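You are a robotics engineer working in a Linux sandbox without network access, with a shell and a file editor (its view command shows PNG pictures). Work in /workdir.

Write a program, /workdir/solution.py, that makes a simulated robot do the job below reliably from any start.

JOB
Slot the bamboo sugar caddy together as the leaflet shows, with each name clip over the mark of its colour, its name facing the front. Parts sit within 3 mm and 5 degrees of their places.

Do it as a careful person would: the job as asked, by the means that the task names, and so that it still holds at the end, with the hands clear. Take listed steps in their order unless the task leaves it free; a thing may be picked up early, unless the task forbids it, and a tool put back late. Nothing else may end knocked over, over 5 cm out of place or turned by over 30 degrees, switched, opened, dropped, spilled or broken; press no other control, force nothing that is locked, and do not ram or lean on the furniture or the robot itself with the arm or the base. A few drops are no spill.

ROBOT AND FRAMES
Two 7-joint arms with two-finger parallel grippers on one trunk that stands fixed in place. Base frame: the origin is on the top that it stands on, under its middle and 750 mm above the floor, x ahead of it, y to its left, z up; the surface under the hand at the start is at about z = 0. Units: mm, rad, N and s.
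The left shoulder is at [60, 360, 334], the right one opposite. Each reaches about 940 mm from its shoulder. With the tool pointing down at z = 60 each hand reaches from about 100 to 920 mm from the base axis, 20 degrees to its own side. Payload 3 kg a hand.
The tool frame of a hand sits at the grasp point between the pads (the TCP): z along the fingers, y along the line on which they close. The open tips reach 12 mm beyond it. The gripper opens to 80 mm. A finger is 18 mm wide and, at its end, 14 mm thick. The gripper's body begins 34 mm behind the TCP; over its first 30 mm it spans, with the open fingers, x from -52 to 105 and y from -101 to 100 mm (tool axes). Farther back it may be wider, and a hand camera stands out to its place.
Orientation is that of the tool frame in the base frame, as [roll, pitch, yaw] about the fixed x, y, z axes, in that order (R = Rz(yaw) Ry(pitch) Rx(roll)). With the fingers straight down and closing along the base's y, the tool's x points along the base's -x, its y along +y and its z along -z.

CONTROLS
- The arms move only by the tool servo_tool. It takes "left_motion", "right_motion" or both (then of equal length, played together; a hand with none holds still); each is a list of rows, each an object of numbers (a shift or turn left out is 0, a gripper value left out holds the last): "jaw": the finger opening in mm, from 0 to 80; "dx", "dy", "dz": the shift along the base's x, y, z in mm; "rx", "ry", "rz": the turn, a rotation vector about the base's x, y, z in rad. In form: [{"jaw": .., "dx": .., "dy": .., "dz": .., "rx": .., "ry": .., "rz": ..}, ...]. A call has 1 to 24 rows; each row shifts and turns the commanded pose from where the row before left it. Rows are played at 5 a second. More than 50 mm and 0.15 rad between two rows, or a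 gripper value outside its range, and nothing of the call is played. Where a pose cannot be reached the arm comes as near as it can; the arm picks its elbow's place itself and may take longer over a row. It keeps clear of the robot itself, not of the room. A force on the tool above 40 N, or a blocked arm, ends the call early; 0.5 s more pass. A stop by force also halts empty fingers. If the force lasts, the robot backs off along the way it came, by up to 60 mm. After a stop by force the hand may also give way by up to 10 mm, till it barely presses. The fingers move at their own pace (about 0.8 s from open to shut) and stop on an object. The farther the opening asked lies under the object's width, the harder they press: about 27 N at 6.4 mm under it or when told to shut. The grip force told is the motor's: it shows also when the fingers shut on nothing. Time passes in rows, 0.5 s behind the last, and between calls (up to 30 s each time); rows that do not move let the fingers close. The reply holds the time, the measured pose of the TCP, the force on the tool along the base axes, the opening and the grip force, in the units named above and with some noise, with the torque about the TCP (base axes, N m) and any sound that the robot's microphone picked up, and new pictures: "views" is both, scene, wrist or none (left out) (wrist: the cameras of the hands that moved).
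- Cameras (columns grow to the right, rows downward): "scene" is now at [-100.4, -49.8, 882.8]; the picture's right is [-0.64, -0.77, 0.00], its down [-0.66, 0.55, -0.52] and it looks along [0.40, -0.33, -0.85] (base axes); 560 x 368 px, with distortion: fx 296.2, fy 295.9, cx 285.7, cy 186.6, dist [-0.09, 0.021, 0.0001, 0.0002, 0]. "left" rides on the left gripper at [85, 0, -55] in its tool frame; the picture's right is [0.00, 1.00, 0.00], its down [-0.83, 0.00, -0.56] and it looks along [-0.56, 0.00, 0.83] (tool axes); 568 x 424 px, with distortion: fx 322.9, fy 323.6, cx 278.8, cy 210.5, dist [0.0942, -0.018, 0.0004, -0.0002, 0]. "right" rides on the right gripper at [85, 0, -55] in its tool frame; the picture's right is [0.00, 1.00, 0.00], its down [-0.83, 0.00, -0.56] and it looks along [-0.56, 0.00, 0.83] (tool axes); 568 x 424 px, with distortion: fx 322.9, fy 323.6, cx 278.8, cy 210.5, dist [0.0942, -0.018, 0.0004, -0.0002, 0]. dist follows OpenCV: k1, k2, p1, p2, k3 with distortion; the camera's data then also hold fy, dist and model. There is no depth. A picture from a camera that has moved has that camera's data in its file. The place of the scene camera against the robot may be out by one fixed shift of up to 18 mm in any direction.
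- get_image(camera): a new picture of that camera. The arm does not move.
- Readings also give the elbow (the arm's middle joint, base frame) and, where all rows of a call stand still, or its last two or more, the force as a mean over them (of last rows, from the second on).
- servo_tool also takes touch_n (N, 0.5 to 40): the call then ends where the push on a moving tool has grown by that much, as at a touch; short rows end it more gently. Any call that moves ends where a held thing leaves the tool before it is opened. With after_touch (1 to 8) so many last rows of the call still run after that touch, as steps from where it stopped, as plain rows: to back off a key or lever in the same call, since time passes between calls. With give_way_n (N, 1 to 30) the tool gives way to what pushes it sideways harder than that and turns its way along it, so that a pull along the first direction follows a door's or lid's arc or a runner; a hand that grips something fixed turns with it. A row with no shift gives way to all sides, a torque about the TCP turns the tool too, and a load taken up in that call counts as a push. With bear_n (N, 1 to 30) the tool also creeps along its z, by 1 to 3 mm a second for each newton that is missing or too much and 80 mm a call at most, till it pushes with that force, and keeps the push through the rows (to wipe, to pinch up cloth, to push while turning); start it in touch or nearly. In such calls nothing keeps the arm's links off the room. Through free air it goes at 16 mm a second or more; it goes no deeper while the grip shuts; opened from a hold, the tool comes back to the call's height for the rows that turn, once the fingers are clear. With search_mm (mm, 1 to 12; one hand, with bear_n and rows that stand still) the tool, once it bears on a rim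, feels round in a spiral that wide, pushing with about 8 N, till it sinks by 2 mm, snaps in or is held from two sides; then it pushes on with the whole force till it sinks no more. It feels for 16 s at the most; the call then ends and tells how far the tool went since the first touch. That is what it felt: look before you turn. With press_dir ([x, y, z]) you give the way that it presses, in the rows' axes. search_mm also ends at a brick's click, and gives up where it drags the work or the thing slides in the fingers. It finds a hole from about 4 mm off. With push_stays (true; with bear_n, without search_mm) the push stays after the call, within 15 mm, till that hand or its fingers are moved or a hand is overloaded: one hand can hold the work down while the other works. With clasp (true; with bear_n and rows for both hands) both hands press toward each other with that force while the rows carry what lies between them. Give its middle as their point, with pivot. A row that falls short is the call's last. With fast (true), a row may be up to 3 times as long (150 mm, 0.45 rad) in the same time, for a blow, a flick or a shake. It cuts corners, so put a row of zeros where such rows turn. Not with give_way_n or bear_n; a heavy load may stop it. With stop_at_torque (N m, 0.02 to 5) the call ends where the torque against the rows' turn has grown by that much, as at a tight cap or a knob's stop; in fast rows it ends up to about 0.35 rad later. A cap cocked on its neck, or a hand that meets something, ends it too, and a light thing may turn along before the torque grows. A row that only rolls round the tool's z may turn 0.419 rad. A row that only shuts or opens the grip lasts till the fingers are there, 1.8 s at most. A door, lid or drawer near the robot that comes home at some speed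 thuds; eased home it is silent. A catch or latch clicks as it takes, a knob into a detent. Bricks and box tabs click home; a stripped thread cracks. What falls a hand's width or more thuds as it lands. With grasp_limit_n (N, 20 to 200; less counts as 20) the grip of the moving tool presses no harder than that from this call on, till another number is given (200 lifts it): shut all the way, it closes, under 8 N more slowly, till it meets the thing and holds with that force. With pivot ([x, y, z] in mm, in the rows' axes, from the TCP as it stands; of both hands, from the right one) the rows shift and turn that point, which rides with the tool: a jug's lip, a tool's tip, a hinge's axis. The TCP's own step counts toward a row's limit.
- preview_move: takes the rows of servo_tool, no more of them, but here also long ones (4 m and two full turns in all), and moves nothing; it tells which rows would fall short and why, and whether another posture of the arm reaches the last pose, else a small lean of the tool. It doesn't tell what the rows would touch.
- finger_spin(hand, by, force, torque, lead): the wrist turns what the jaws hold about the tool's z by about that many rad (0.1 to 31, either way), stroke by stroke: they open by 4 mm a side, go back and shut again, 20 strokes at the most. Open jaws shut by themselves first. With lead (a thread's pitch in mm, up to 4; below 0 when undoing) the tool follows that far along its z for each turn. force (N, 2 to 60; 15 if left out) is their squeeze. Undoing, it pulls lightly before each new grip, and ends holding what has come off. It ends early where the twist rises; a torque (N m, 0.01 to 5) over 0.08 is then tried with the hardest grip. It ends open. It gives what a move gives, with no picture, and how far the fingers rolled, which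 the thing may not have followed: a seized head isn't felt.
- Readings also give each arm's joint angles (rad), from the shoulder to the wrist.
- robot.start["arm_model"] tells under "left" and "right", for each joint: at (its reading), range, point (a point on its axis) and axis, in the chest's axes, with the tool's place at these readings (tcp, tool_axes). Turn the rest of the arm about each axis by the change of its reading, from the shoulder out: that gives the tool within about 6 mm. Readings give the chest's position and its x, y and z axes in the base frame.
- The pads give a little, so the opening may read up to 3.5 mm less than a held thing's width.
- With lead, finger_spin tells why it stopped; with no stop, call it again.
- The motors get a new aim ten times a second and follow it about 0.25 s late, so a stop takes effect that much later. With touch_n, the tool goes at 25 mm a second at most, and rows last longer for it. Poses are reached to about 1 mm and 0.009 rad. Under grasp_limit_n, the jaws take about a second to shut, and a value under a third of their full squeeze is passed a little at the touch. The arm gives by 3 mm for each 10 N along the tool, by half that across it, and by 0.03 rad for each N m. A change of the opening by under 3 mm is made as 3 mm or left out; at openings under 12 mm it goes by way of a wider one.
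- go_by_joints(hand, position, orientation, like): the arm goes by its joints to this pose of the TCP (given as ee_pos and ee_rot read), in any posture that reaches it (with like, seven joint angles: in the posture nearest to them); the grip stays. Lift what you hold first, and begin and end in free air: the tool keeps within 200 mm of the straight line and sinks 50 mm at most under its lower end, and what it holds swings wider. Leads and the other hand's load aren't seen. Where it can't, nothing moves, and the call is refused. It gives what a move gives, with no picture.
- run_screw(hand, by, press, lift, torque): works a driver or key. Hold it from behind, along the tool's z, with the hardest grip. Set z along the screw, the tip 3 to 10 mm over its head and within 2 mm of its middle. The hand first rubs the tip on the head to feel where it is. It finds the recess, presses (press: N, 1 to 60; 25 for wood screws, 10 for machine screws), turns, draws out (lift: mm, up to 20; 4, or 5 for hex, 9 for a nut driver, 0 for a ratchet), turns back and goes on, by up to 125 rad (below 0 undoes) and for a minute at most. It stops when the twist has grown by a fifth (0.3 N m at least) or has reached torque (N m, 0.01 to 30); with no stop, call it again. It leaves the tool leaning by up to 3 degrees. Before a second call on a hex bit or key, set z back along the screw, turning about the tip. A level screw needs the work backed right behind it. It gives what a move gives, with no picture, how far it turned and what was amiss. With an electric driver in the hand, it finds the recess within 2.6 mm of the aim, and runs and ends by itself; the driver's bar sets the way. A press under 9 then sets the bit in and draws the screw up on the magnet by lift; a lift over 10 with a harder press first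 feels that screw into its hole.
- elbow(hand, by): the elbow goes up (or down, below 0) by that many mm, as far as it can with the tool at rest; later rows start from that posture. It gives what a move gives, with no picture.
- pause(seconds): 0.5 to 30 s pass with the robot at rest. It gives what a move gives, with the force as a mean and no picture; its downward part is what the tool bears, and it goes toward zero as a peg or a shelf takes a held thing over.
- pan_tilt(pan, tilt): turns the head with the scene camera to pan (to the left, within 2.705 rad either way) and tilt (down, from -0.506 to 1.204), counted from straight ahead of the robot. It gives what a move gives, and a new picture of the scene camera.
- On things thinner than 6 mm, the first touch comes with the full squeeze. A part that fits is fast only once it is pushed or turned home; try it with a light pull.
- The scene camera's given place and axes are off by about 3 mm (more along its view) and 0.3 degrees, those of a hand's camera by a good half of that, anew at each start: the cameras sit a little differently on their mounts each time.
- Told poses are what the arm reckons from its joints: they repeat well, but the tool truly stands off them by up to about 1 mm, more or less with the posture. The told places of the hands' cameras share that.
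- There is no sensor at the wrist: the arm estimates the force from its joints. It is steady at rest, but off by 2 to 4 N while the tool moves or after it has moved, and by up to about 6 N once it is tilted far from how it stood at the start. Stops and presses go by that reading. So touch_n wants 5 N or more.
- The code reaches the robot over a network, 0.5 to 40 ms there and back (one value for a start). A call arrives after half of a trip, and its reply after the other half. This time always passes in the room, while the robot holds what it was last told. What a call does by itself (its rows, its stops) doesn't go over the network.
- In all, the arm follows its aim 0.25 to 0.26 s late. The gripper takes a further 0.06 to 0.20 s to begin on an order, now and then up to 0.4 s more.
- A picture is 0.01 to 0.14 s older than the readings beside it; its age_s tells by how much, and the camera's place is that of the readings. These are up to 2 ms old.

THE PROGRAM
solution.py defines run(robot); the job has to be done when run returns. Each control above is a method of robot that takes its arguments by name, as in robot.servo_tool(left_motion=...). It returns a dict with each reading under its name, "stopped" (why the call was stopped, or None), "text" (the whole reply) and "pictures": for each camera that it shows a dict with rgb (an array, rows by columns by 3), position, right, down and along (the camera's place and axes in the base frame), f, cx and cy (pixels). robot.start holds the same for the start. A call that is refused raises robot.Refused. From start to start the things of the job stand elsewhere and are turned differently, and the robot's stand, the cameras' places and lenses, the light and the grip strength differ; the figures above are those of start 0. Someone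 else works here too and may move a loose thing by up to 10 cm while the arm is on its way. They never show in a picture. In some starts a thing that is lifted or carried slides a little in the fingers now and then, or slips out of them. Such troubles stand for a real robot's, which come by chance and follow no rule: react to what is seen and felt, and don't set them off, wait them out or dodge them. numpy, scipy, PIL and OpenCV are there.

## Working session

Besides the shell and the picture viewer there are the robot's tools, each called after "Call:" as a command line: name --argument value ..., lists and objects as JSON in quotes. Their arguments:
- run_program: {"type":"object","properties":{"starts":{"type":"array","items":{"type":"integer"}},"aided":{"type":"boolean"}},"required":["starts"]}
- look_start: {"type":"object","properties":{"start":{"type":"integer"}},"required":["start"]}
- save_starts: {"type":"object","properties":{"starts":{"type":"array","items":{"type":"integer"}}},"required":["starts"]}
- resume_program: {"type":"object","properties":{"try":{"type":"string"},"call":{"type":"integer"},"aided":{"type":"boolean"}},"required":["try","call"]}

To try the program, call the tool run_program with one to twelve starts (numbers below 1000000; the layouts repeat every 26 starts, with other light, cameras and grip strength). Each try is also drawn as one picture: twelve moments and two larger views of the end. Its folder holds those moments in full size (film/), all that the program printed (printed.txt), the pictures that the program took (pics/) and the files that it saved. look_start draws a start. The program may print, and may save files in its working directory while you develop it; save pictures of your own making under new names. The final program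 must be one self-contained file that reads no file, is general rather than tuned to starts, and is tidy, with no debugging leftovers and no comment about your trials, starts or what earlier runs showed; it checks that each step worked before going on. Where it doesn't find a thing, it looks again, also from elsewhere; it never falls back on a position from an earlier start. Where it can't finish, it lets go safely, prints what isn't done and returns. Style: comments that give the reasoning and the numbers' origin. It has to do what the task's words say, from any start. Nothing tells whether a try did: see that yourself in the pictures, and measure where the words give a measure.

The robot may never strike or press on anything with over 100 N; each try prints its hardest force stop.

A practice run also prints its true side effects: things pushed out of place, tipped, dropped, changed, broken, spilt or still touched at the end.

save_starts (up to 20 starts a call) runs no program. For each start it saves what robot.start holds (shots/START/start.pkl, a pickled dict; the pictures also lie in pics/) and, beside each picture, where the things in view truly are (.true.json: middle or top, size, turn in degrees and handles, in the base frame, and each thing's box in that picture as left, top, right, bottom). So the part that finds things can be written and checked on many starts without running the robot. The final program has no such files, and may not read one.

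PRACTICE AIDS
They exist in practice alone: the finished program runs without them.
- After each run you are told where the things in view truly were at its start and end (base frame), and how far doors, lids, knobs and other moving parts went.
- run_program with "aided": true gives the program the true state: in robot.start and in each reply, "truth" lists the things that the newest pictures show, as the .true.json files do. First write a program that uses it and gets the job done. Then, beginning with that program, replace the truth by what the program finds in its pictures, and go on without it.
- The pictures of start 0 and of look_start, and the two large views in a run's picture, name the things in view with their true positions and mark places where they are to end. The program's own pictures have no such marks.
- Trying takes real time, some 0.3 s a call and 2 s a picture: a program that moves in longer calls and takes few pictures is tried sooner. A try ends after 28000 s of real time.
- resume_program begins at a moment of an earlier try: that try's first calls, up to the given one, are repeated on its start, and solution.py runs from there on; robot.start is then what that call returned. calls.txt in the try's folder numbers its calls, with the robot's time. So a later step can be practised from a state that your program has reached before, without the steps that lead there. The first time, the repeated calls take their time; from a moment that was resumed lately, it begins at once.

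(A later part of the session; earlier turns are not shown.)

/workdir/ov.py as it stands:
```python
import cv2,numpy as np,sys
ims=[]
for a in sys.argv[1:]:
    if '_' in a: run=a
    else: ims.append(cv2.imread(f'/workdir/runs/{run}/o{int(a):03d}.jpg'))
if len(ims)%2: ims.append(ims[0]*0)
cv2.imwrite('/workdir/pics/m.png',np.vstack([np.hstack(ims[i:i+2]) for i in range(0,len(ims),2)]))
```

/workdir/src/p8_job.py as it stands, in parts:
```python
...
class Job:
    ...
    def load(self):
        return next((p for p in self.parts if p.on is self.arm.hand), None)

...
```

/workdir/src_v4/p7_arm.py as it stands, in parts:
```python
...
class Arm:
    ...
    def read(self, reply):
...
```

```bash
cd /workdir; cat lg.sh; awk '/plan header/{f=1} f' runs/021_start61/log.txt | cut -c1-170 | head -70
```

```text
#!/bin/bash
sed -n "/$2/,/${3:-ZZZ}/p" runs/$1/log.txt | cut -c1-${4:-170}
== plan header sign cost 7.6 fuss 3.7 short 0 [30. 0. 44.] lean 24 w 5.0 1.8s
  swing right [407.6 -156.9 228.5] [0.83, -0.14, -0.17, 2.49, -0.39, 1.09, -0.66] dq 0.06 w 14.7
 view 73 right call 223 t 355.2
   snap wall holder [0. 1. 0. 0. 0. -0.]
   fit wall holder [-0.4 -0.3 -0.3 0. 0. 0.1] 0.79of355 agr 0.74 [361.8 -186.2 7.9] -0.2 
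  move [406.9 -156.4 101.9] err [0.2 0. -0.3] [-0.1 0.2 0.2] F [-0.2 0. 1.5] [-0.11, -0.15, 0.27] w 14.7
 view 74 right call 225 t 357.2
   fit wall holder [-0.4 0. 1.4 0. 0. 0. ] 0.72of126 agr 0.50 [361.4 -186.2 9.3] -0.3 
   fit header sign [0. -0.1 1.1 0.1 0. 0. ] 0.53of76 
   track header sign [0. 0. 6.5 0. -2.1 0. ] 0.59 [0.65] 
  move [406.7 -158. 67. ] 7 err [-0.1 -0.1 -0.6] [-0.2 0. 0.2] F [-1.6 1.3 1. ] [-0.21, -0.16, 0.35] w 14.7
  grip 0 4.2 F [-0.9 1.4 1. ]
 view 75 right call 228 t 361.4
   fit header sign [0. 0.2 0. 0. 0. 0. ] 0.79of48 
  move [406.7 -158. 95. ] err [0.2 0. -0.3] [-0.2 -0.1 0.2] F [0. 0.2 -0.9] [-0.21, -0.07, 0.06] w 4.2
 view 76 right call 230 t 363.5
   track header sign [0. 0. -9.7 0. 0.3 0. ] 0.86 [0.95] 
  move [406.7 -158. 67. ] 6 err [0.3 -0.3 0. ] [-0.2 -0.1 0.2] F [-0.2 2.2 1.5] [-0.31, -0.16, 0.16] w 4.2
  grip 15.0 15.4 F [-0.4 2.2 2.1]
  TROUBLE it slips from the fingers
  move [406.7 -158. 199.3] err [0.4 -0.1 -0.2] [-0.2 -0.1 0.2] F [-1. 0.9 1. ] [-0.06, -0.29, 0.06] w 15.4
== plan header sign cost 7.5 fuss 3.7 short 0 [30. 0. 44.] lean 24 w 5.0 1.8s
  swing right [407.3 -157.9 230.1] [0.74, -0.16, -0.1, 2.51, -0.36, 1.06, -0.7] dq 0.02 w 15.4
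 view 77 right call 236 t 373.3
   snap wall holder [0. -1. 0. 0. 0. -0.]
   fit wall holder [0.5 1. -1.5 0. 0. 0. ] 0.70of292 agr 0.68 [361.9 -186.2 7.8] -0.2 
  move [407.1 -158. 110.5] err [0. -0.6 0. ] [-0.2 -0.2 0.2] F [0. 0.8 0.8] [-0.15, 0.0, 0.22] w 15.4
 view 78 right call 238 t 375.1
   fit wall holder [0.1 0. 0.2 0. 0. 0. ] 0.83of132 agr 0.50 [362. -186.3 8. ] -0.2 
   fit header sign [0. 0.1 0.6 0. 0. 0.2] 0.73of80 
   track header sign [0. 0. 0.1 0.1 0. -0.1] 0.74 [0.74] 
  move [407.2 -158.1 66.3] 7 err [-0.3 0. 0.6] [0. 0. -0.2] F [0.5 1.9 0.1] [-0.21, 0.16, 0.21] w 15.4
  grip 0 4.2 F [0.9 1.9 0.2]
 view 79 right call 241 t 379.6
   fit header sign [0. 0.6 0. 0. 0. -0.1] 0.83of46 
  move [407.2 -158.1 94.3] err [-0.1 0.3 0.3] [0. 0. -0.2] F [1. 2. -1.1] [-0.39, 0.14, 0.12] w 4.2
 view 80 right call 243 t 381.6
   track header sign [0. 0. -8.3 0. 0.2 0.1] 0.86 [0.95] 
   STOP touch call 244
  move [407.2 -158.1 66.3] 6 err [-0.2 -0.1 0.3] [0. 0. -0.1] F [0.3 -1.3 3.5] [0.03, -0.1, 0.22] w 4.2
  grip 15.0 15.4 F [0.2 -0.9 2.7]
  TROUBLE it slips from the fingers
  move [407. -158.2 199.4] err [0.3 -0.4 0.2] [0. 0. 0.] F [1.8 2. 0.2] [-0.24, 0.05, 0.23] w 15.4
== plan header sign cost 7.5 fuss 3.7 short 0 [30. 0. 44.] lean 24 w 5.0 1.6s
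  swing right [407.4 -158. 229.8] [0.77, -0.16, -0.12, 2.51, -0.37, 1.06, -0.7] dq 0.05 w 15.4
 view 81 right call 249 t 391.1
   fit wall holder [-0.4 0.2 -0.4 0. 0. 0. ] 0.76of292 agr 0.74 [361.7 -186. 7.6] -0.2 
  move [406.8 -157.9 110.9] err [0.1 -0.5 -0.1] [-0.1 0. -0.1] F [0.3 0.4 2.5] [0.05, 0.0, 0.23] w 15.4
 view 82 right call 251 t 392.9
   snap wall holder [0. 0. 0. 0. 0. -0.3]
   fit wall holder [-0.4 0.1 1.9 0. 0. 0.2] 0.92of127 agr 0.50 [361.2 -185.9 9.5] -0.3 
   fit header sign [0. 0. -0.4 0. 0. 0. ] 0.90of76 
   track header sign [0. 0. -0.3 0. 0. 0. ] 0.89 [0.89] 
  move [406.5 -157.8 67.1] 7 err [0.3 0. -0.4] [0. -0.1 -0.2] F [-0.4 0.1 2.3] [-0.12, -0.14, 0.32] w 15.4
  grip 0 4.2 F [-0.2 0.3 2.5]
 view 83 right call 254 t 397.5
   fit header sign [0. -0.3 0. 0. 0. 0. ] 0.79of48 
  move [406.5 -157.8 95.1] err [0.5 0. 0.1] [0. -0.1 -0.2] F [0.7 1.8 -1.1] [-0.22, -0.09, 0.22] w 4.2
 view 84 right call 256 t 399.5
   track header sign [0. 0.3 -13. 0. 0.6 0. ] 0.82 [0.92] 
  move [406.5 -157.8 67.1] 6 err [0.4 -0.1 -0.2] [0. -0.1 -0.2] F [-0.8 0.3 0.6] [-0.15, -0.22, 0.3] w 4.2
  grip 15.0 15.4 F [-1.1 0.2 1.2]
  TROUBLE it slips from the fingers
  move [406.5 -157.8 199.4] err [0.5 -0.1 -1. ] [0. -0.1 -0.2] F [-2.3 0.7 0.6] [-0.3, -0.32, 0.37] w 15.4
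== plan header sign cost 7.5 fuss 3.7 short 0 [30. 0. 44.] lean 24 w 5.0 1.8s
  swing right [406.9 -157.9 230.3] [0.75, -0.16, -0.1, 2.51, -0.36, 1.06, -0.7] dq 0.0 w 15.4
 view 85 right call 262 t 409.3
   snap wall holder [0. -1. 0. 0. 0. 0.]
   fit wall holder [0.1 1. -2.1 0. 0. 0. ] 0.77of291 agr 0.76 [361.3 -185.9 7.5] -0.3 
  move [406.5 -157.7 110. ] err [-0.3 0.1 0.2] [0. -0.1 -0.2] F [-0.2 0. 0.5] [-0.2, 0.0, 0.31] w 15.4
```

```bash
cd /workdir; awk '/plan high/{f=1} f' runs/021_start63/log.txt | cut -c1-190 | head -90
```

```text
== plan high cross wall cost 3.3 fuss 1.4 short 26 [0. 0. 92.] lean 24 w 5.0 0.7s
  swing right [235.4 -102.7 276.4] [1.38, -0.45, -0.28, 2.62, -0.3, 1.36, -0.3] dq 0.05 w 15.0
 view 40 right call 123 t 209.8
   snap wall holder [0. 1. 0. 0. 0. -0.]
   fit wall holder [-0.3 -0.3 0.2 0. 0. 0. ] 0.81of754 agr 0.66 [350.1 -101.8 8.1] 0.1 
  move [235.1 -102. 150.1] err [0.3 -0.7 0.3] [-0.2 0.1 -0.1] F [-0.3 0.6 1.9] [0.26, -0.15, 0.02] w 15.0
 view 41 right call 125 t 211.9
   fit wall holder [0. 0.3 -0.2 0. 0. 0. ] 0.80of299 agr 0.74 [350. -101.5 8. ] 0.2 
   fit high cross wall [0. 0. -0.2 0. 0. 0. ] 0.77of78 
   track high cross wall [0. 0. -0.1 0. 0. 0. ] 0.76 [0.76] 
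  move [235. -101.9 104.7] 7 err [0.4 -0.5 0.9] [-0.2 0.1 -0.1] F [-0.2 1.5 1.1] [-0.07, -0.03, -0.06] w 15.0
  grip 0 4.8 F [-0.3 1.3 1.2]
 view 42 right call 128 t 216.7
   fit high cross wall [0. -0.5 0. 0. 0. 0. ] 0.88of48 
  move [235. -101.9 132.7] err [0.4 -0.4 0.4] [-0.2 0.1 -0.1] F [-1.2 0.7 -0.9] [0.11, -0.16, 0.0] w 4.8
 view 43 right call 130 t 218.7
   track high cross wall [0. -0.1 -1.2 0. -0.9 -0.1] 0.63 [0.63] 
   SOUND ['heard: thud'] call 131
   STOP stopped in row 10 (right hand): the held thing left the tool; the commanded pose is now the measured one call 131
  move [235. -101.9 362.7] err [-0.6 -0.3 0. ] [-0.1 0.1 -0.1] F [-0.1 -0.2 -0.4] [0.0, -0.07, 0.01] w 0.0
  TROUBLE the hand was stopped on its way up
== plan high cross wall cost 1.7 fuss 0.0 short 26 [-0.5 0.1 92.9] lean 24 w 0.0 0.1s
== plan high cross wall cost 1.7 fuss 0.0 short 26 [-0.5 0.1 92.9] lean 24 w 0.0 0.1s
  swing right [319.4 -335.8 277. ] [0.04, -0.57, 0.05, 2.72, 0.03, 1.41, -0.0] dq 0.0 w 0.0
  swing left [345.5 -33.6 376.9] [0.89, -0.44, 0.06, 2.59, 0.02, 0.47, -1.06] dq 0.02 w 79.9
  TROUBLE it has slipped from the fingers
== seek
  swing right [377. -422.2 240.5] [0.38, -0.69, -0.63, 2.86, -0.47, 0.93, -1.99] dq 0.02 w 0.0
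 view 44 right call 139 t 238.2
   snap caddy base [-1. 1. 0. 0. 0. 0.3]
   fit caddy base [0.2 -0.3 -0.1 0. 0. -0.2] 0.64of1123 agr 0.48 [325.2 -416.6 8. ] -86.5 
   track high cross wall [-0.8 -0.3 -0.8 0.4 -0.1 0. ] 0.27 [0.27] off 1.8
  swing right [338.8 -101.2 229.4] [0.81, -0.35, -0.07, 2.73, -0.02, 0.77, -2.38] dq 0.01 w 0.0
 view 45 right call 142 t 242.4
   fit wall holder [-0.1 -0.3 0. 0. 0. 0. ] 0.41of656 agr 0.37 [350. -101.8 8. ] 0.1 
   track high cross wall [-2.9 0. 19. 0. 1.9 0. ] 0.10 [0.11] 
  swing right [319.2 -337.2 263.6] [0.31, -0.67, -0.01, 2.85, -0.32, 1.28, -0.66] dq 0.0 w 0.0
 view 46 right call 145 t 247.4
   fit caddy base [0.1 0.3 0.2 0. 0. 0. ] 0.52of1152 agr 0.34 [325.5 -416.7 8.2] -86.6 
  TROUBLE the caddy base is not where it was
== refind
  swing right [352.6 -417.3 337.9] [-0.13, -0.4, -0.0, 2.44, -0.07, 1.67, -0.12] dq 0.01 w 0.0
 view 47 right call 148 t 250.8
   search caddy base [325.6 -416.9 8.2] -86.6 0.48 3.8s
== seek
  swing right [377.6 -421.9 240.5] [0.33, -0.67, -0.58, 2.86, -0.43, 0.91, -2.02] dq 0.01 w 0.0
 view 48 right call 151 t 259.2
   fit caddy base [-0.3 0. 0. 0. 0. 0.1] 0.64of1119 agr 0.47 [325.5 -416.6 8.2] -86.5 
   track high cross wall [-0.8 0.1 26.1 0.2 -0.1 0.1] 0.26 [0.28] off 26.4
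  swing right [337.9 -101.2 229.1] [0.81, -0.35, -0.07, 2.73, -0.02, 0.77, -2.38] dq 0.01 w 0.0
 view 49 right call 154 t 262.9
   fit wall holder [0.1 -0.1 0.1 0. 0. 0. ] 0.40of655 agr 0.37 [350.1 -101.8 8.1] 0.1 
   track high cross wall [-1.9 -0.2 20.8 -0.1 0.5 -0.1] 0.10 [0.12] 
  swing right [319.2 -337.3 263.9] [0.31, -0.67, -0.01, 2.85, -0.32, 1.28, -0.66] dq 0.01 w 0.0
 view 50 right call 157 t 267.8
   fit caddy base [0. -0.2 0. 0. 0. 0. ] 0.51of1155 agr 0.34 [325.4 -416.7 8.2] -86.6 
   track high cross wall [2. -0.2 -6.1 0.3 -3. -0.2] 0.14 [0.15] off 12.5
  swing right [232.3 -102.2 253. ] [0.87, -0.46, -0.05, 2.73, 0.31, 1.19, 0.66] dq 0.01 w 0.0
 view 51 right call 160 t 272.4
   fit wall holder [-0.1 -0.1 -0.1 0. 0. -0.1] 0.41of608 agr 0.38 [349.9 -102. 8. ] 0.1 
   track high cross wall [2.4 0.5 13.8 0. 2.2 -0.1] 0.12 [0.13] 
== let_go
  move [232.6 -102.1 303. ] err [-0.1 -0.4 -0.5] [0.1 0.1 -0.1] F [1.1 0.2 -1.4] [-0.13, -0.02, 0.03] w 0.0
```

```bash
cd /workdir; sed -n 126,134p runs/021_start63/calls.txt | cut -c1-260; for f in runs/0{13,14,15,16,17,18,21}_*/log.txt; do n=$(grep -c -E 'slip|left the tool|SOUND' $f); [ $n -gt 0 ] && echo "$f: $(grep -E 'slip|left the tool|SOUND' $f | cut -c1-70 | sort | uniq -c | tr '\n' ';')"; done; ls runs/021_start63/film; python3 ov.py 021_start63 43 45 49 51
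```

```text
126 215.2 s servo_tool
127 216.7 s servo_tool
128 216.8 s get_image
129 218.7 s servo_tool
130 218.7 s get_image
131 221.4 s servo_tool
132 224.4 s go_by_joints
133 225.4 s pause
134 229.6 s go_by_joints
runs/016_start33/log.txt:       1   TROUBLE it slips from the fingers;
runs/016_start36/log.txt:       1   TROUBLE it slips from the fingers;
runs/017_start19/log.txt:       1    STOP stopped in row 6 (right hand): the held thing left the tool; t;      1   TROUBLE it slips from the fingers;
runs/018_start49/log.txt:       1   TROUBLE it slips from the fingers;
runs/021_start54/log.txt:       1   TROUBLE it slips from the fingers;
runs/021_start58/log.txt:       2   TROUBLE it slips from the fingers;
runs/021_start61/log.txt:       7   TROUBLE it slips from the fingers;
runs/021_start62/log.txt:       1   TROUBLE it slips from the fingers;
runs/021_start63/log.txt:       1    SOUND ['heard: thud'] call 131;      1    STOP stopped in row 10 (right hand): the held thing left the tool; ;      1   TROUBLE it has slipped from the fingers;
00_0s.png
01_48s.png
02_59s.png
03_80s.png
04_97s.png
05_113s.png
06_137s.png
07_154s.png
08_182s.png
09_215s.png
10_242s.png
11_274s.pnggrep: runs/014_*/log.txt: No such file or directory
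bash: [: -gt: unary operator expected
grep: runs/015_*/log.txt: No such file or directory
bash: [: -gt: unary operator expected
```

View /workdir/runs/021_start63/film.png

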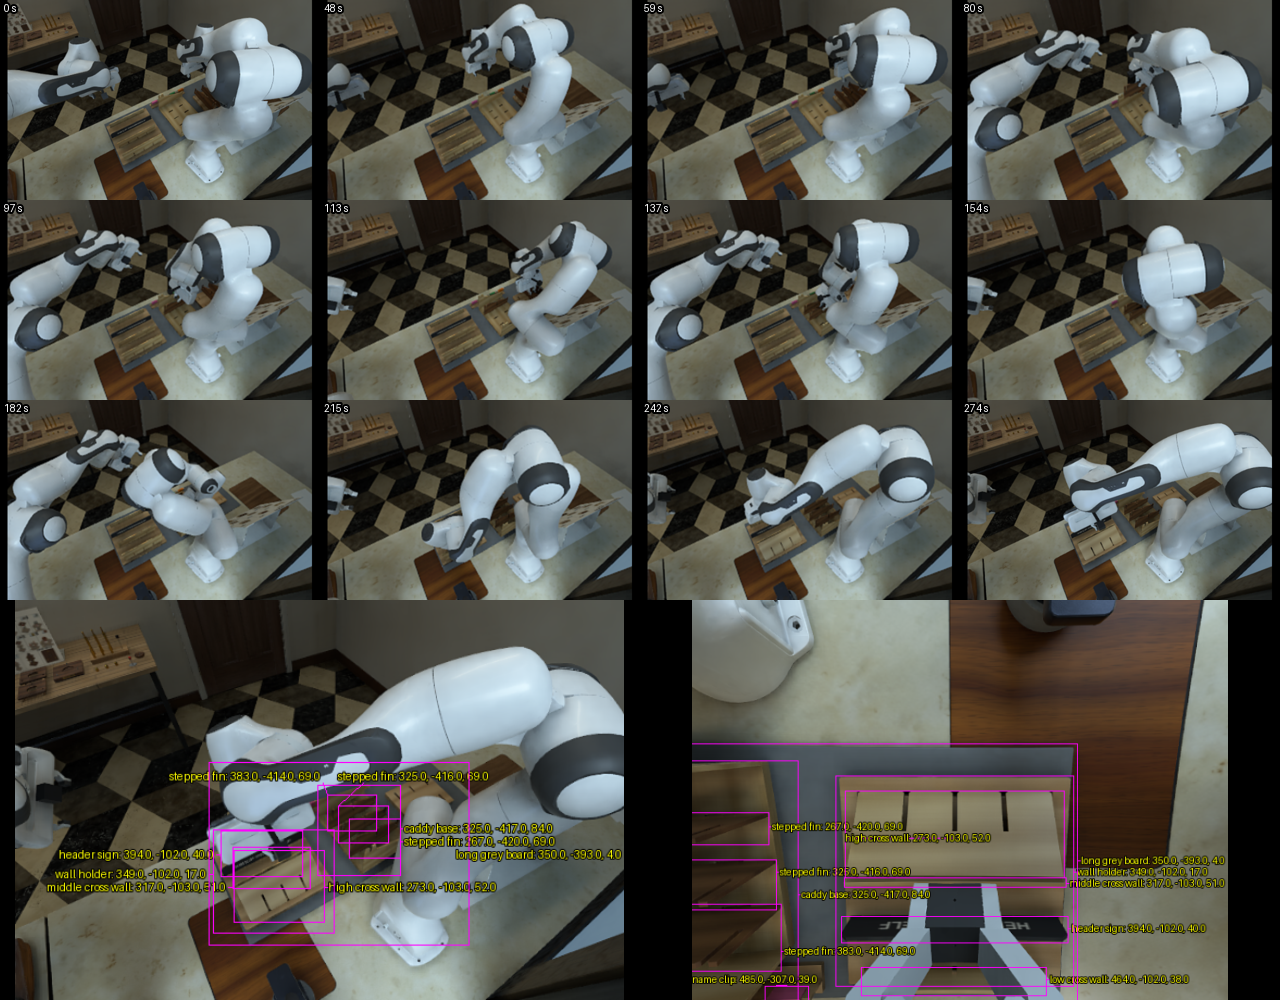

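```bash
cd /workdir; for r in 016_start33 016_start36 017_start19 018_start49 021_start54 021_start58 021_start62; do echo "#### $r"; grep -B12 'TROUBLE it slips' runs/$r/log.txt | grep -v -E '^ view|fit .*holder|fit clip rail' | cut -c1-150; done
```

```text
#### 016_start33
   fit low cross wall [0.1 -0.1 -0.1 -0.1 0. 0. ] 0.87of103 T [-0.4 0.6 0.1] tilt 0/0.0
   track low cross wall [0.1 0. -0.1 0. 0. 0. ] 0.86 [0.86] T [-0.4 0.6 0.2] tilt 0/0.1 
  move [473.5 -205.6 54.8] 7 err [0.3 0.3 0.1] [-0.3 0.2 -0.1] F [1.4 -0.9 -1.6] [0.11, 0.17, -0.06] w 15.0
  grip 0 4.9 F [1.2 -1. -2. ]
   fit low cross wall [0. 0. 0. 0. 0. 0.1] 0.68of52 T [-0.4 0.6 0.2] tilt 0/0.1
  move [473.5 -205.6 82.8] err [-0.4 0.1 0.1] [0. -0.2 -0.1] F [1.6 1.1 -1.1] [0.05, 0.27, -0.2] w 4.7
   track low cross wall [2.8 0.2 -10. -0.1 -0.1 -0.1] 0.74 [0.83] T [-3.2 0.8 -0.9] tilt 0/0.2 
   STOP touch call 197
  move [473.5 -205.6 54.8] 6 err [0.5 -0.1 11. ] [0. -0.2 -0.1] F [3.1 0.9 -1.4] [-0.13, 0.32, -0.06] w 4.7
  grip 15.0 14.7 F [3.1 0.8 -1.7]
  TROUBLE it slips from the fingers
#### 016_start36
   fit fin 3 [-0.1 0.3 0.3 0.2 0. -0.1] 0.79of105 T [0.3 -0.2 0.6] tilt 0/-0.0
   track fin 3 [-0.1 0.1 0.2 0.1 0. 0. ] 0.79 [0.79] T [0.4 -0.2 0.4] tilt 0/-0.0 
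  move [322.6 -797.9 93.1] 7 err [0.1 -0.3 0. ] [0.4 0. -0.2] F [-0.7 1.3 -1.8] [-0.27, -0.09, 0.35] w 14.8
  grip 0 4.7 F [-0.5 1.3 -1.7]
   fit fin 3 [0. 0.2 0. 0. 0. 0. ] 0.72of42 T [0.4 -0.4 0.4] tilt 0/-0.0
  move [322.6 -797.9 121.1] err [0.4 -0.2 0.7] [0.4 0. -0.2] F [-1.3 2.2 -3. ] [-0.3, -0.1, 0.08] w 4.4
   track fin 3 [-0.1 0.1 -11.4 0. -0.1 0.1] 0.78 [0.86] T [1.2 -0.6 0.1] tilt 0/0.0 
   STOP touch call 93
  move [322.6 -797.9 93.1] 6 err [0.5 -0.3 10.7] [0.4 0. -0.2] F [-0.4 1.1 -0.5] [-0.23, 0.07, 0.34] w 4.4
  grip 15.0 15.6 F [-0.5 1.5 -0.9]
  TROUBLE it slips from the fingers
#### 017_start19
  move [380.8 -800.6 137.7] err [-0.6 -0.3 0.1] [0.1 -0.1 0. ] F [0.9 -1.5 0.6] [0.24, 0.16, -0.28] w 14.6
   fit fin 3 [0. 0.1 -0.3 0.1 0. 0. ] 0.79of102 T [-1. -0.1 0.7] tilt 0/0.0
   track fin 3 [-0.1 0. -0.2 0.1 0. 0. ] 0.79 [0.79] T [-0.9 -0.1 0.9] tilt 0/0.0 
  move [380.9 -801. 92.6] 7 err [-0.3 0. 0.3] [0.2 -0.2 0.1] F [0.1 -1.3 0.6] [0.2, 0.1, -0.01] w 14.6
  grip 0 4.8 F [0.8 -1.3 1.4]
   fit fin 3 [0. 0.6 0. 0. 0. 0.1] 0.73of46 T [-0.9 -0.6 0.9] tilt 0/0.0
   STOP stopped in row 6 (right hand): the held thing left the tool; the commanded pose is now the measured one call 104
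  move [380.9 -801. 120.6] err [-0.2 0.2 -0.1] [0.2 0. 0. ] F [0.8 -2. 0.3] [0.1, 0.17, -0.27] w 0.0
  grip 15.0 15.0 F [1. -1.7 0.3]
  TROUBLE it slips from the fingers
#### 018_start49
   fit low cross wall [0. 0.1 0. 0. 0. 0. ] 0.81of103 
   track low cross wall [0. 0. 0. 0. 0. 0.] 0.80 [0.8] 
  move [517.1 -166. 55.3] 7 err [0.1 0.2 -0.3] [0. 0.1 0. ] F [0.1 0.9 -0.2] [0.04, -0.05, 0.32] w 15.0
  grip 0 4.8 F [0.8 1.2 0. ]
   fit low cross wall [0. 0.7 0. 0. 0. 0.1] 0.79of49 
  move [517.1 -166. 83.3] err [-0.2 0.8 -0.2] [0. 0.1 0. ] F [1. 0.9 -3. ] [0.1, 0.15, -0.12] w 4.4
   track low cross wall [-2. -0.4 -15.2 0. -1. 0. ] 0.52 [0.58] 
   STOP touch call 197
  move [517.1 -166. 55.3] 6 err [0.3 0.2 17.1] [0. 0.1 0. ] F [0.1 1. 0.6] [0.03, -0.03, 0.2] w 4.4
  grip 15.0 15.3 F [0. 1. 0.4]
  TROUBLE it slips from the fingers
#### 021_start54
   fit fin 1 [-0.9 -0.1 -0.1 -0.1 0. 0. ] 0.83of102 
   track fin 1 [-0.4 0. 0. 0. 0. 0. ] 0.83 [0.83] 
  move [372. -719.5 92.9] 7 err [0. 0.3 -0.2] [0.1 -0.2 0.1] F [0.3 0.1 0.7] [-0.05, -0.09, 0.13] w 15.1
  grip 0 4.8 F [0.2 1. 0.5]
   fit fin 1 [0. -0.4 0. 0. 0. 0. ] 0.79of40 
  move [372. -719.5 120.9] err [-0.6 -0.2 0.3] [0.1 -0.2 0.1] F [0. 0.6 -3.3] [-0.05, 0.12, 0.03] w 4.6
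   track fin 1 [1. 0. -11.3 0. 0. 0.1] 0.78 [0.86] 
   STOP touch call 30
  move [372. -719.5 92.9] 6 err [-0.5 -0.4 10.5] [0.1 0. 0.1] F [0.3 1.2 1.2] [-0.12, 0.07, 0.11] w 4.6
  grip 15.0 14.5 F [0. 1. 0.8]
  TROUBLE it slips from the fingers
#### 021_start58
   fit high cross wall [0. 0. -0.1 0. 0. 0. ] 0.80of78 
   track high cross wall [0. 0. 0. 0. 0. 0.] 0.80 [0.8] 
  move [251.2 -161.3 105. ] 7 err [0.5 0.1 0.1] [0.2 0.1 0.1] F [1.4 2.2 -2. ] [-0.4, 0.01, -0.1] w 14.6
  grip 0 4.8 F [0.6 2.4 -1.9]
   fit high cross wall [0. -0.2 0. 0. 0. -0.1] 0.93of48 
  move [251.2 -161.3 133. ] err [0. -0.2 -0.2] [0.1 0.1 0.2] F [1.9 1.5 -1.9] [-0.11, 0.21, -0.05] w 4.8
   track high cross wall [0. -0.3 -16.2 0. 0.4 0.2] 0.58 [0.64] 
  move [251.2 -161.3 105. ] 6 err [0.2 0.2 0.1] [0. 0.1 0.1] F [1. 2.5 -1.6] [-0.35, -0.07, -0.06] w 4.8
  grip 15.0 14.6 F [1.4 2.5 -1.6]
  TROUBLE it slips from the fingers
--
   fit header sign [0. 0. 0.4 0. 0. 0. ] 0.92of76 
   track header sign [0. 0. 0.3 0. 0. 0. ] 0.91 [0.91] 
  move [410.8 -159.6 58.6] 7 err [0.5 0. 0.2] [-0.1 0. 0. ] F [1.1 1.5 -1.5] [-0.28, 0.02, -0.11] w 15.0
  grip 0 4.8 F [1.3 1.3 -1.6]
   fit header sign [0. -0.2 0. 0. 0. -0.1] 0.68of48 
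  move [410.8 -159.6 86.6] err [-0.1 -0.3 0. ] [-0.1 -0.1 0. ] F [-0.1 2.6 -2.5] [-0.53, -0.1, -0.05] w 4.1
   STOP touch call 243
  move [410.8 -159.6 58.6] 6 err [0.5 -0.3 15.3] [-0.1 0. 0. ] F [0.3 3.3 0.4] [-0.33, 0.03, -0.03] w 4.1
  grip 15.0 15.3 F [0.4 2.8 -0.2]
  TROUBLE it slips from the fingers
#### 021_start62
   fit name clip [-0.1 0. 0.2 -0.1 0. 0.1] 0.80of75 
   track name clip [-0.1 0. 0.1 0.1 0. 0. ] 0.80 [0.8] 
  move [477.1 -590.1 45.3] 7 err [0.6 -0.3 -0.2] [0. 0.2 0.3] F [0.3 0.2 0.9] [-0.16, 0.26, 0.09] w 21.5
  grip 0 11.3 F [0.4 0.3 0.6]
   fit name clip [0. 0.6 0. 0. 0. -0.1] 0.25of36 
  move [477.1 -590.1 73.3] err [0.2 0.2 0.2] [0. -0.1 -0.1] F [0.8 1. 0.9] [-0.31, 0.36, -0.17] w 11.3
   track name clip [4. 0.7 -26. 0. -7.9 0.2] 0.33 [0.37] 
  move [477.1 -590.1 45.3] 6 err [0.5 0.3 -0.2] [0. -0.1 -0.1] F [0.4 1.1 2. ] [-0.31, 0.41, -0.01] w 11.3
  grip 21.5 21.3 F [0.3 1.2 1.7]
  TROUBLE it slips from the fingers
```

View /workdir/pics/m.png

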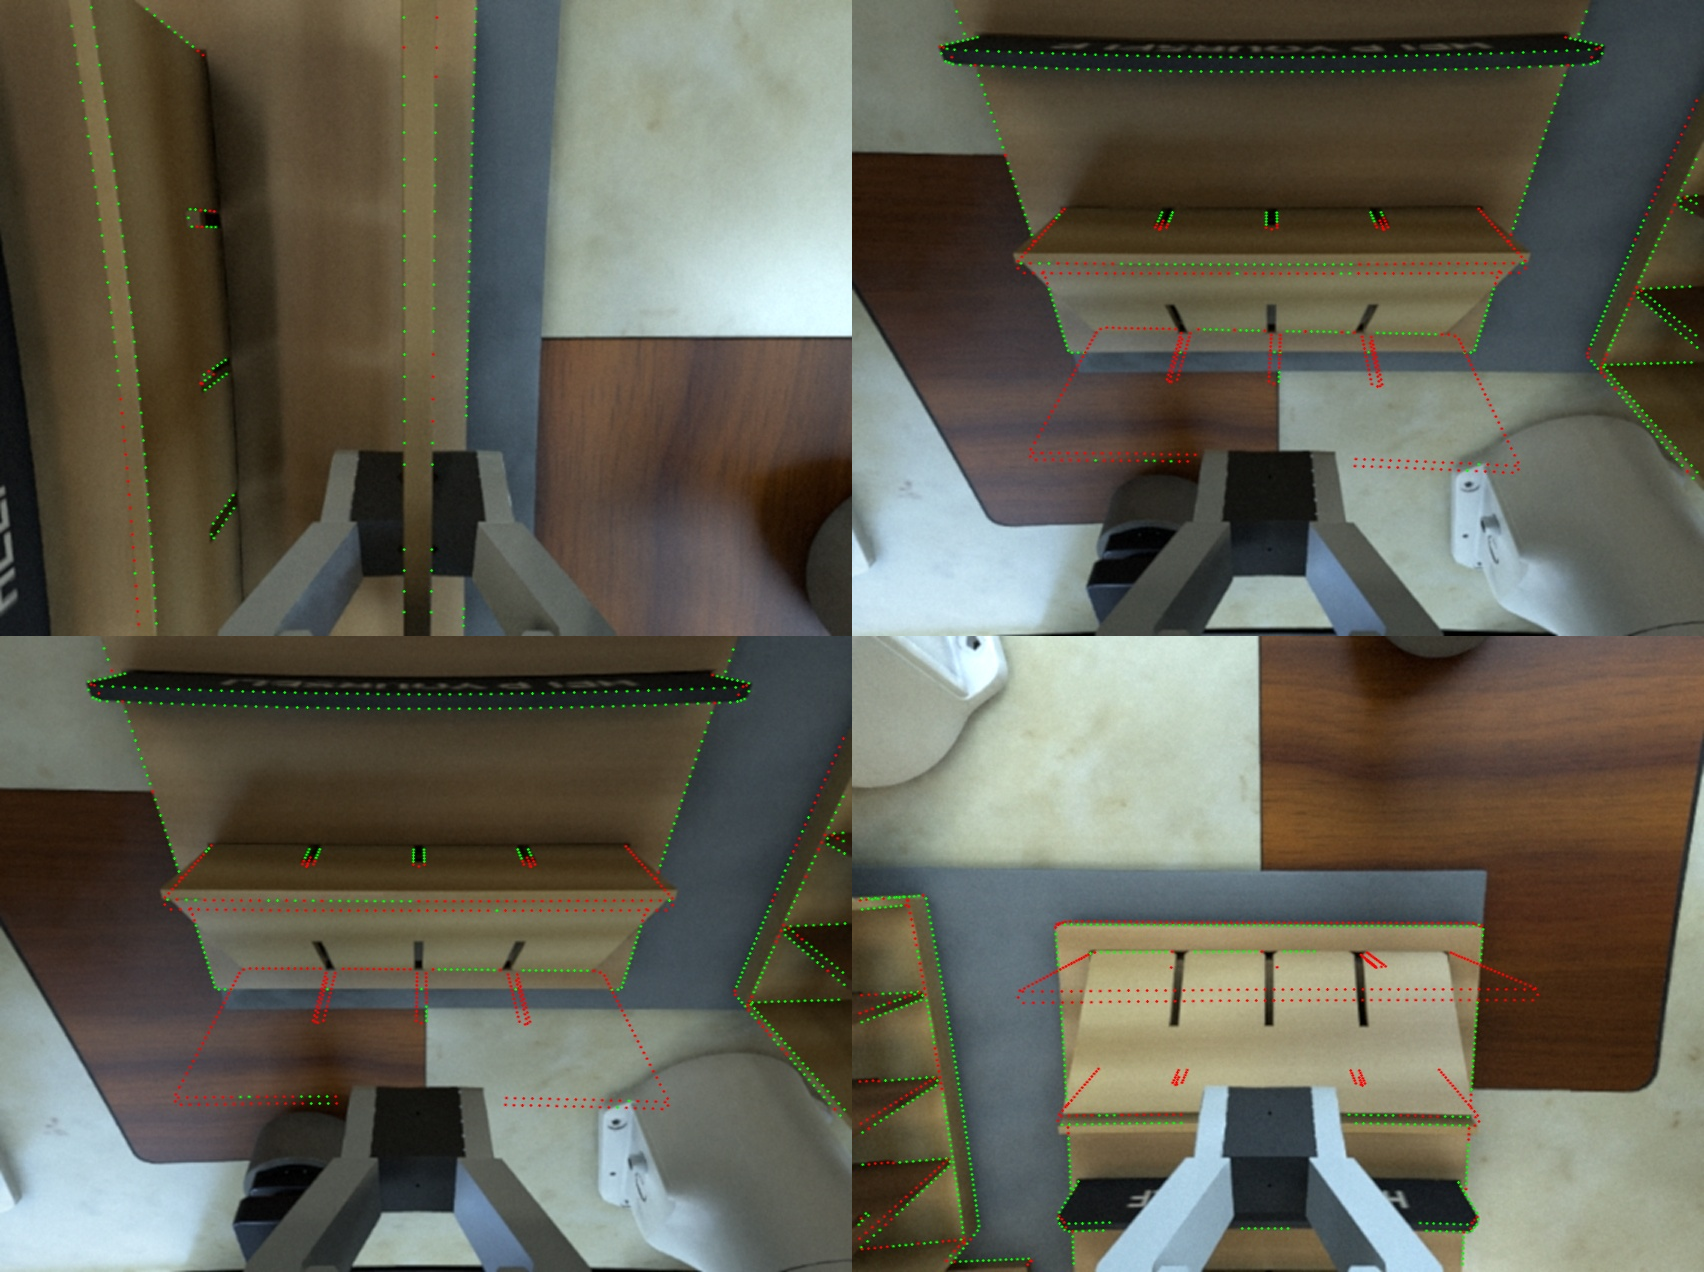

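```bash
cd /workdir; cat > /tmp/raw.py <<'E'
import sys,pickle,cv2,numpy as np
ims=[]
for a in sys.argv[1:]:
    r,n=a.split(':'); s=pickle.load(open(f'/workdir/runs/{r}/v{int(n):03d}.pkl','rb'))
    im=s['rgb'].astype(np.float32); im=np.clip(im*230/np.percentile(im,98),0,255).astype(np.uint8)
    ims.append(cv2.resize(im[:,200:370],None,fx=2.4,fy=2.4,interpolation=cv2.INTER_CUBIC)[...,::-1])
cv2.imwrite('/workdir/pics/m.png',np.hstack(ims))
E
python3 /tmp/raw.py 021_start63:42 021_start63:43 021_start58:42 021_start58:43; grep -n -B3 'track high cross wall .0. -0.3 -16' runs/021_start58/log.txt | cut -c1-100; cat replay.py
```

```text
203-   fit high cross wall [0. -0.2 0. 0. 0. -0.1] 0.93of48 
204-  move [251.2 -161.3 133. ] err [0. -0.2 -0.2] [0.1 0.1 0.2] F [1.9 1.5 -1.9] [-0.11, 0.21, -0.0
205- view 43 right call 128 t 206.9
206:   track high cross wall [0. -0.3 -16.2 0. 0.4 0.2] 0.58 [0.64] 
import sys,time,json,glob,pickle,os
exec(''.join(open(f).read() for f in sorted(glob.glob('/workdir/src/p*.py'))))
_h=open('/workdir/devhook.py').read(); exec(_h[_h.index('def _restore'):_h.index('_run = run')])
np.set_printoptions(precision=2,suppress=True,linewidth=170)
class R: start=pickle.load(open('/workdir/shots/0/start.pkl','rb'))
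def newjob(): return Job(R())
def state(run,n): return pickle.load(open(f'/workdir/runs/{run}/v{n:03d}.pkl','rb'))
def getview(j,run,n):
    s=state(run,n); T=s['told']
    pic=dict(right=T[:3,0],down=T[:3,1],along=T[:3,2],position=T[:3,3],f=s['f'][0],fy=s['f'][1],cx=s['centre'][0],cy=s['centre'][1],dist=s['dist'],rgb=s['rgb'])
    fing=[[(FINGER,a[0]@flat(0,0,0,d)@flat(0,a[1]/2-0.7)) for d in(0,180)] for a in s['arms']]
    v=View(pic,j.arm.camera,fing[0]) if s['side']=='right' else View(pic,j.lookout.camera,fing[0]+fing[1]+[(HAND,s['arms'][0][0])])
    v.n=n; v.state=s
    return v
def restore(j,run,n):
    _restore(j,state(run,n)); return getview(j,run,n)
def d6(A,B):
    v=apart(A,B); return np.r_[v[:3],np.degrees(v[3:])]
def draw(j,v,s=1.5):
    im=cv2.resize(np.clip(v.rgb*220/np.percentile(v.rgb,98),0,255).astype(np.uint8),None,fx=s,fy=s,interpolation=cv2.INTER_CUBIC)
    for _,E,o in j.scene.sightings([v],j.scene.things):
        miss,w=v.misses(E,3)
        for u,m,ww in zip(v.project(E[:,0]),miss,w): cv2.circle(im,tuple(np.round(((u+.5)*s-.5)*8).astype(int)),6,(0,255,0) if ww*np.exp(-.5*m**2)>.4 else (255,0,0),-1,cv2.LINE_AA,3)
    return im
def show(ims,cols=2):
    while len(ims)%cols: ims.append(ims[0]*0)
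    cv2.imwrite('/workdir/pics/m.png',np.vstack([np.hstack(ims[i:i+cols]) for i in range(0,len(ims),cols)])[...,::-1])
```

View /workdir/pics/m.png

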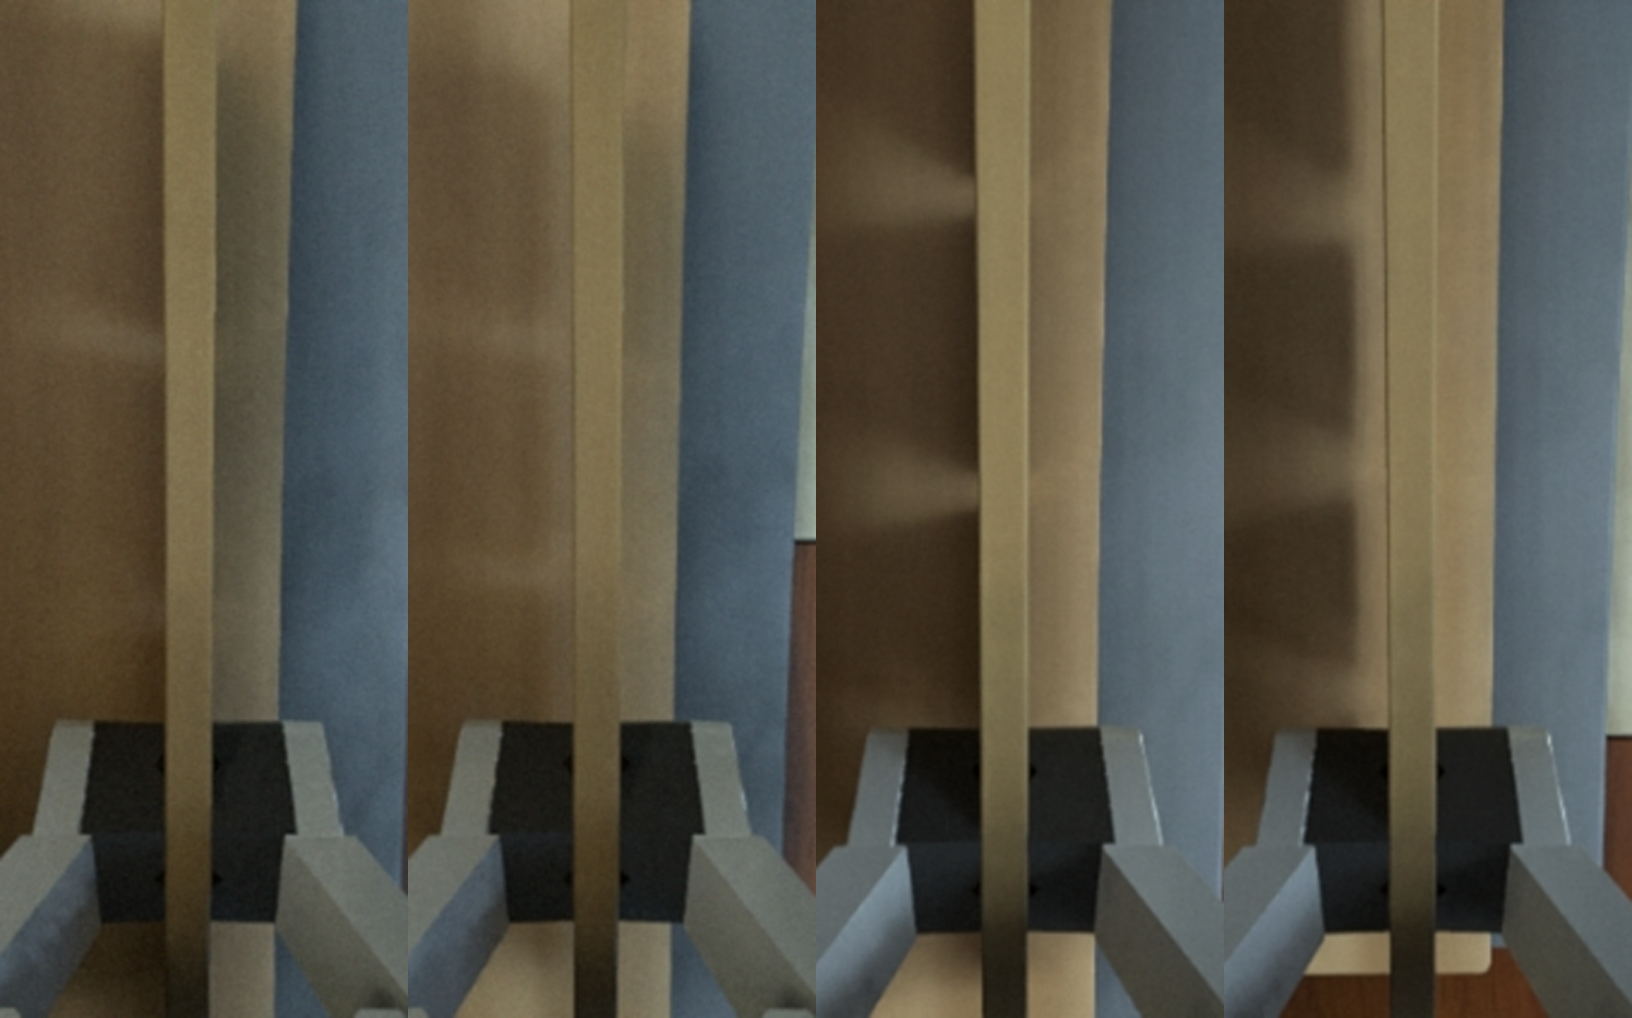

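```bash
cd /workdir; python3 - <<'E'
import re,glob,os
for f in sorted(glob.glob('runs/0[12]*/log.txt')):
    r=f.split('/')[1]
    if r[:3] not in('016','017','018','021'): continue
    L=open(f).read().split('\n'); out=[]; held=False
    for i,l in enumerate(L):
        if l.startswith('  grip 0'): held=True; first=True
        elif l.startswith('  grip'): held=False
        m=re.match(r'   track (.*?) \[(.*?)\] (\S+) (\[.*?\])',l)
        if m and held:
            v=list(map(float,m.group(2).split()))
            if abs(v[2])>2.5 or abs(v[4])>2: out.append(f"{m.group(1)[:8]}{'(lift)' if first else ''} x{v[0]} z{v[2]} r{v[4]} {m.group(4)}")
            first=False
    print(r,'; '.join(out))
E
```

```text
016_start11 
016_start19 
016_start30 
016_start33 high cro x0.0 z-4.6 r-1.5 [0.79, 0.68]; low cros(lift) x2.8 z-10.0 r-0.1 [0.83]
016_start36 fin 3(lift) x-0.1 z-11.4 r-0.1 [0.86]; name cli x-0.1 z-3.5 r-1.2 [0.71, 0.49]
016_start37 
017_start11 
017_start19 fin 2 x-0.7 z-10.5 r0.4 [0.72, 0.52]
018_start29 
018_start40 
018_start42 high cro x-0.9 z2.8 r-0.1 [0.83, 0.64]
018_start43 
018_start44 
018_start46 
018_start47 
018_start48 
018_start49 low cros(lift) x-2.0 z-15.2 r-1.0 [0.58]
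018_start50 
018_start51 header s x-0.8 z-7.6 r1.0 [0.75, 0.8]
018_start64 
021_start52 high cro x9.0 z-3.9 r-7.4 [0.66, 0.66]
021_start53 high cro x0.4 z2.6 r0.0 [0.89, 0.71]
021_start54 fin 1(lift) x1.0 z-11.3 r0.0 [0.86]
021_start56 
021_start57 
021_start58 high cro(lift) x0.0 z-16.2 r0.4 [0.64]
021_start59 
021_start60 
021_start61 header s(lift) x0.0 z-9.7 r0.3 [0.95]; header s(lift) x0.0 z-8.3 r0.2 [0.95]; header s(lift) x0.0 z-13.0 r0.6 [0.92]; header s(lift) x0.0 z-9.3 r0.9 [0.95]; header s(lift) x0.0 z-10.5 r0.5 [0.94]; header s(lift) x0.1 z-12.6 r3.9 [0.94]; header s(lift) x0.1 z-12.0 r2.1 [0.93]
021_start62 name cli(lift) x4.0 z-26.0 r-7.9 [0.37]
021_start63 high cro x-2.9 z19.0 r1.9 [0.11]; high cro x-0.8 z26.1 r-0.1 [0.28]; high cro x-1.9 z20.8 r0.5 [0.12]; high cro x2.0 z-6.1 r-3.0 [0.15]; high cro x2.4 z13.8 r2.2 [0.13]
021_start71 fin 3 x-0.1 z2.8 r0.2 [0.68, 0.67]
```

```bash
cd /workdir; grep -B14 -A22 'track high cross wall .9' runs/021_start52/log.txt | grep -v '^ view' | cut -c1-160
cat > solution.py <<'E'
def run(robot):
    def show(r):
        w=[t for t in r.get('truth',[]) if t['name']=='high cross wall']
        print(round(r['t'],1), r['right_ee_pos'], r['right_gripper_width'], r['right_grasp_force'], r['right_contact_force'], r.get('stopped'), [(t['centre'],t['tilt']) for t in w])
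    for i in range(8):
        r=robot.servo_tool(right_motion=[{'dz':14.5}]*2, views='wrist'); show(r)
        if r['right_gripper_width']<2: break
E
```

```text
   track high cross wall [0. -0.1 1. 0. 0.6 0. ] 0.68 [0.68] 
  move [201.8 -190.6 385. ] err [0.3 0. -0.9] [0.8 -0.4 -0.5] F [1.8 0.5 -4.1] [0.12, -0.43, 0.68] w 5.0
  swing right [274.1 -102. 608.1] [2.04, -0.41, -0.67, 1.63, -0.49, 2.37, 0.14] dq 0.07 w 4.7
  swing right [349.5 -624. 521.8] [-2.15, -0.44, 0.9, 1.82, 0.65, 2.17, -0.21] dq 0.11 w 4.7
  swing right [194. -540.5 281.8] [-2.15, -1.04, 0.9, 2.72, 0.65, 1.87, -0.21] dq 0.08 w 4.7
  swing left [509.8 -302.3 338.8] [0.78, 0.64, 0.19, 1.27, 0.31, 0.89, -2.02] dq 0.01 w 80.0
   snap caddy base [-1. 1. 0. 0. 0. -0.3]
   fit caddy base [0.4 -0.4 -0.4 0. 0. 0.2] 0.67of907 agr 0.64 [276.3 -513.5 8.4] -1.9 
   fit high cross wall [0. 0.5 0. 0. 0. 0. ] 0.53of50 
   snap camera [0. 0. 0. 0.1 0.1 0. ]
   fit camera [3. 2.3 -0.4 -4.3 -1.1 1.3] 0.58 of 1382
   track high cross wall [9. 0.1 -3.9 0. -7.4 -0.1] 0.59 [0.66, 0.66] 
  move [192.7 -545.7 265.6] err [-0.4 -0.5 0.3] [-0.2 0. -0.2] F [1.4 -0.4 0. ] [0.03, 0.4, 0.09] w 4.7
   fit caddy base [-0.2 -0.2 0. 0. 0. 0. ] 0.69of838 agr 0.67 [276.1 -513.7 8.4] -1.9 
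   fit high cross wall [0. 0. 0. 0. 0. 0.] 0.80of56 
   fit camera [3.9 2.3 -0.5 -4.3 -2.5 0.9] 0.58 of 1380
   track high cross wall [1.3 0. 0. 0. 0. 0. ] 0.73 [0.73, 0.73] 
  move [192.6 -544.6 262.7] err [-0.1 0.1 0.2] [-0.2 0. -0.2] F [1.3 -0.6 -0.6] [-0.03, 0.21, 0.2] w 4.7
  move [192.6 -544.6 254.7] 15 err [-0.2 0. 0. ] [-0.2 0. -0.2] F [1.7 -0.5 -0.9] [-0.08, 0.3, -0.03] w 4.7
  move [192.5 -547. 254.7] 15 err [0.1 -0.2 0.1] [-0.2 0. -0.2] F [2.6 0.2 -0.6] [-0.37, 0.26, 0.29] w 4.7
  move [192.6 -543.6 250.8] 15 err [-0.6 -0.4 -0.1] [-0.1 0.2 -0.2] F [2.9 -0.3 0. ] [-0.19, 0.13, 0.07] w 4.7
  move [192.7 -542.4 248.8] 15 err [-0.8 -0.6 -0.2] [0. 0.2 -0.1] F [1.4 0.3 0.5] [-0.16, 0.2, -0.08] w 4.7
   fit camera [4. 2.4 -0.5 -4.2 -2.9 0.4] 0.58 of 1373
   track high cross wall [0.5 -0.1 0. 0. 0. 0. ] 0.69 [0.69] 
   STOP touch call 148
  move [192.7 -542.4 129.8] 15 err [-0.4 0.2 4.8] [0. -0.8 -0.3] F [2.3 4.7 8.2] [-1.1, 0.2, 0.12] w 4.7
   STOP touch call 149
  move [192.7 -542.4 129.8] 15 err [0. -0.4 3.8] [0.1 -1.3 0. ] F [0. -0.2 -0.8] [-0.04, 0.08, -0.02] w 4.7
   STOP touch call 150
  move [192.7 -542.4 129.8] 15 err [0.5 -0.7 2.2] [0. -2. -0.3] F [1. -0.9 0.1] [-0.04, 0.07, 0.08] w 4.7
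  ENTER True
```

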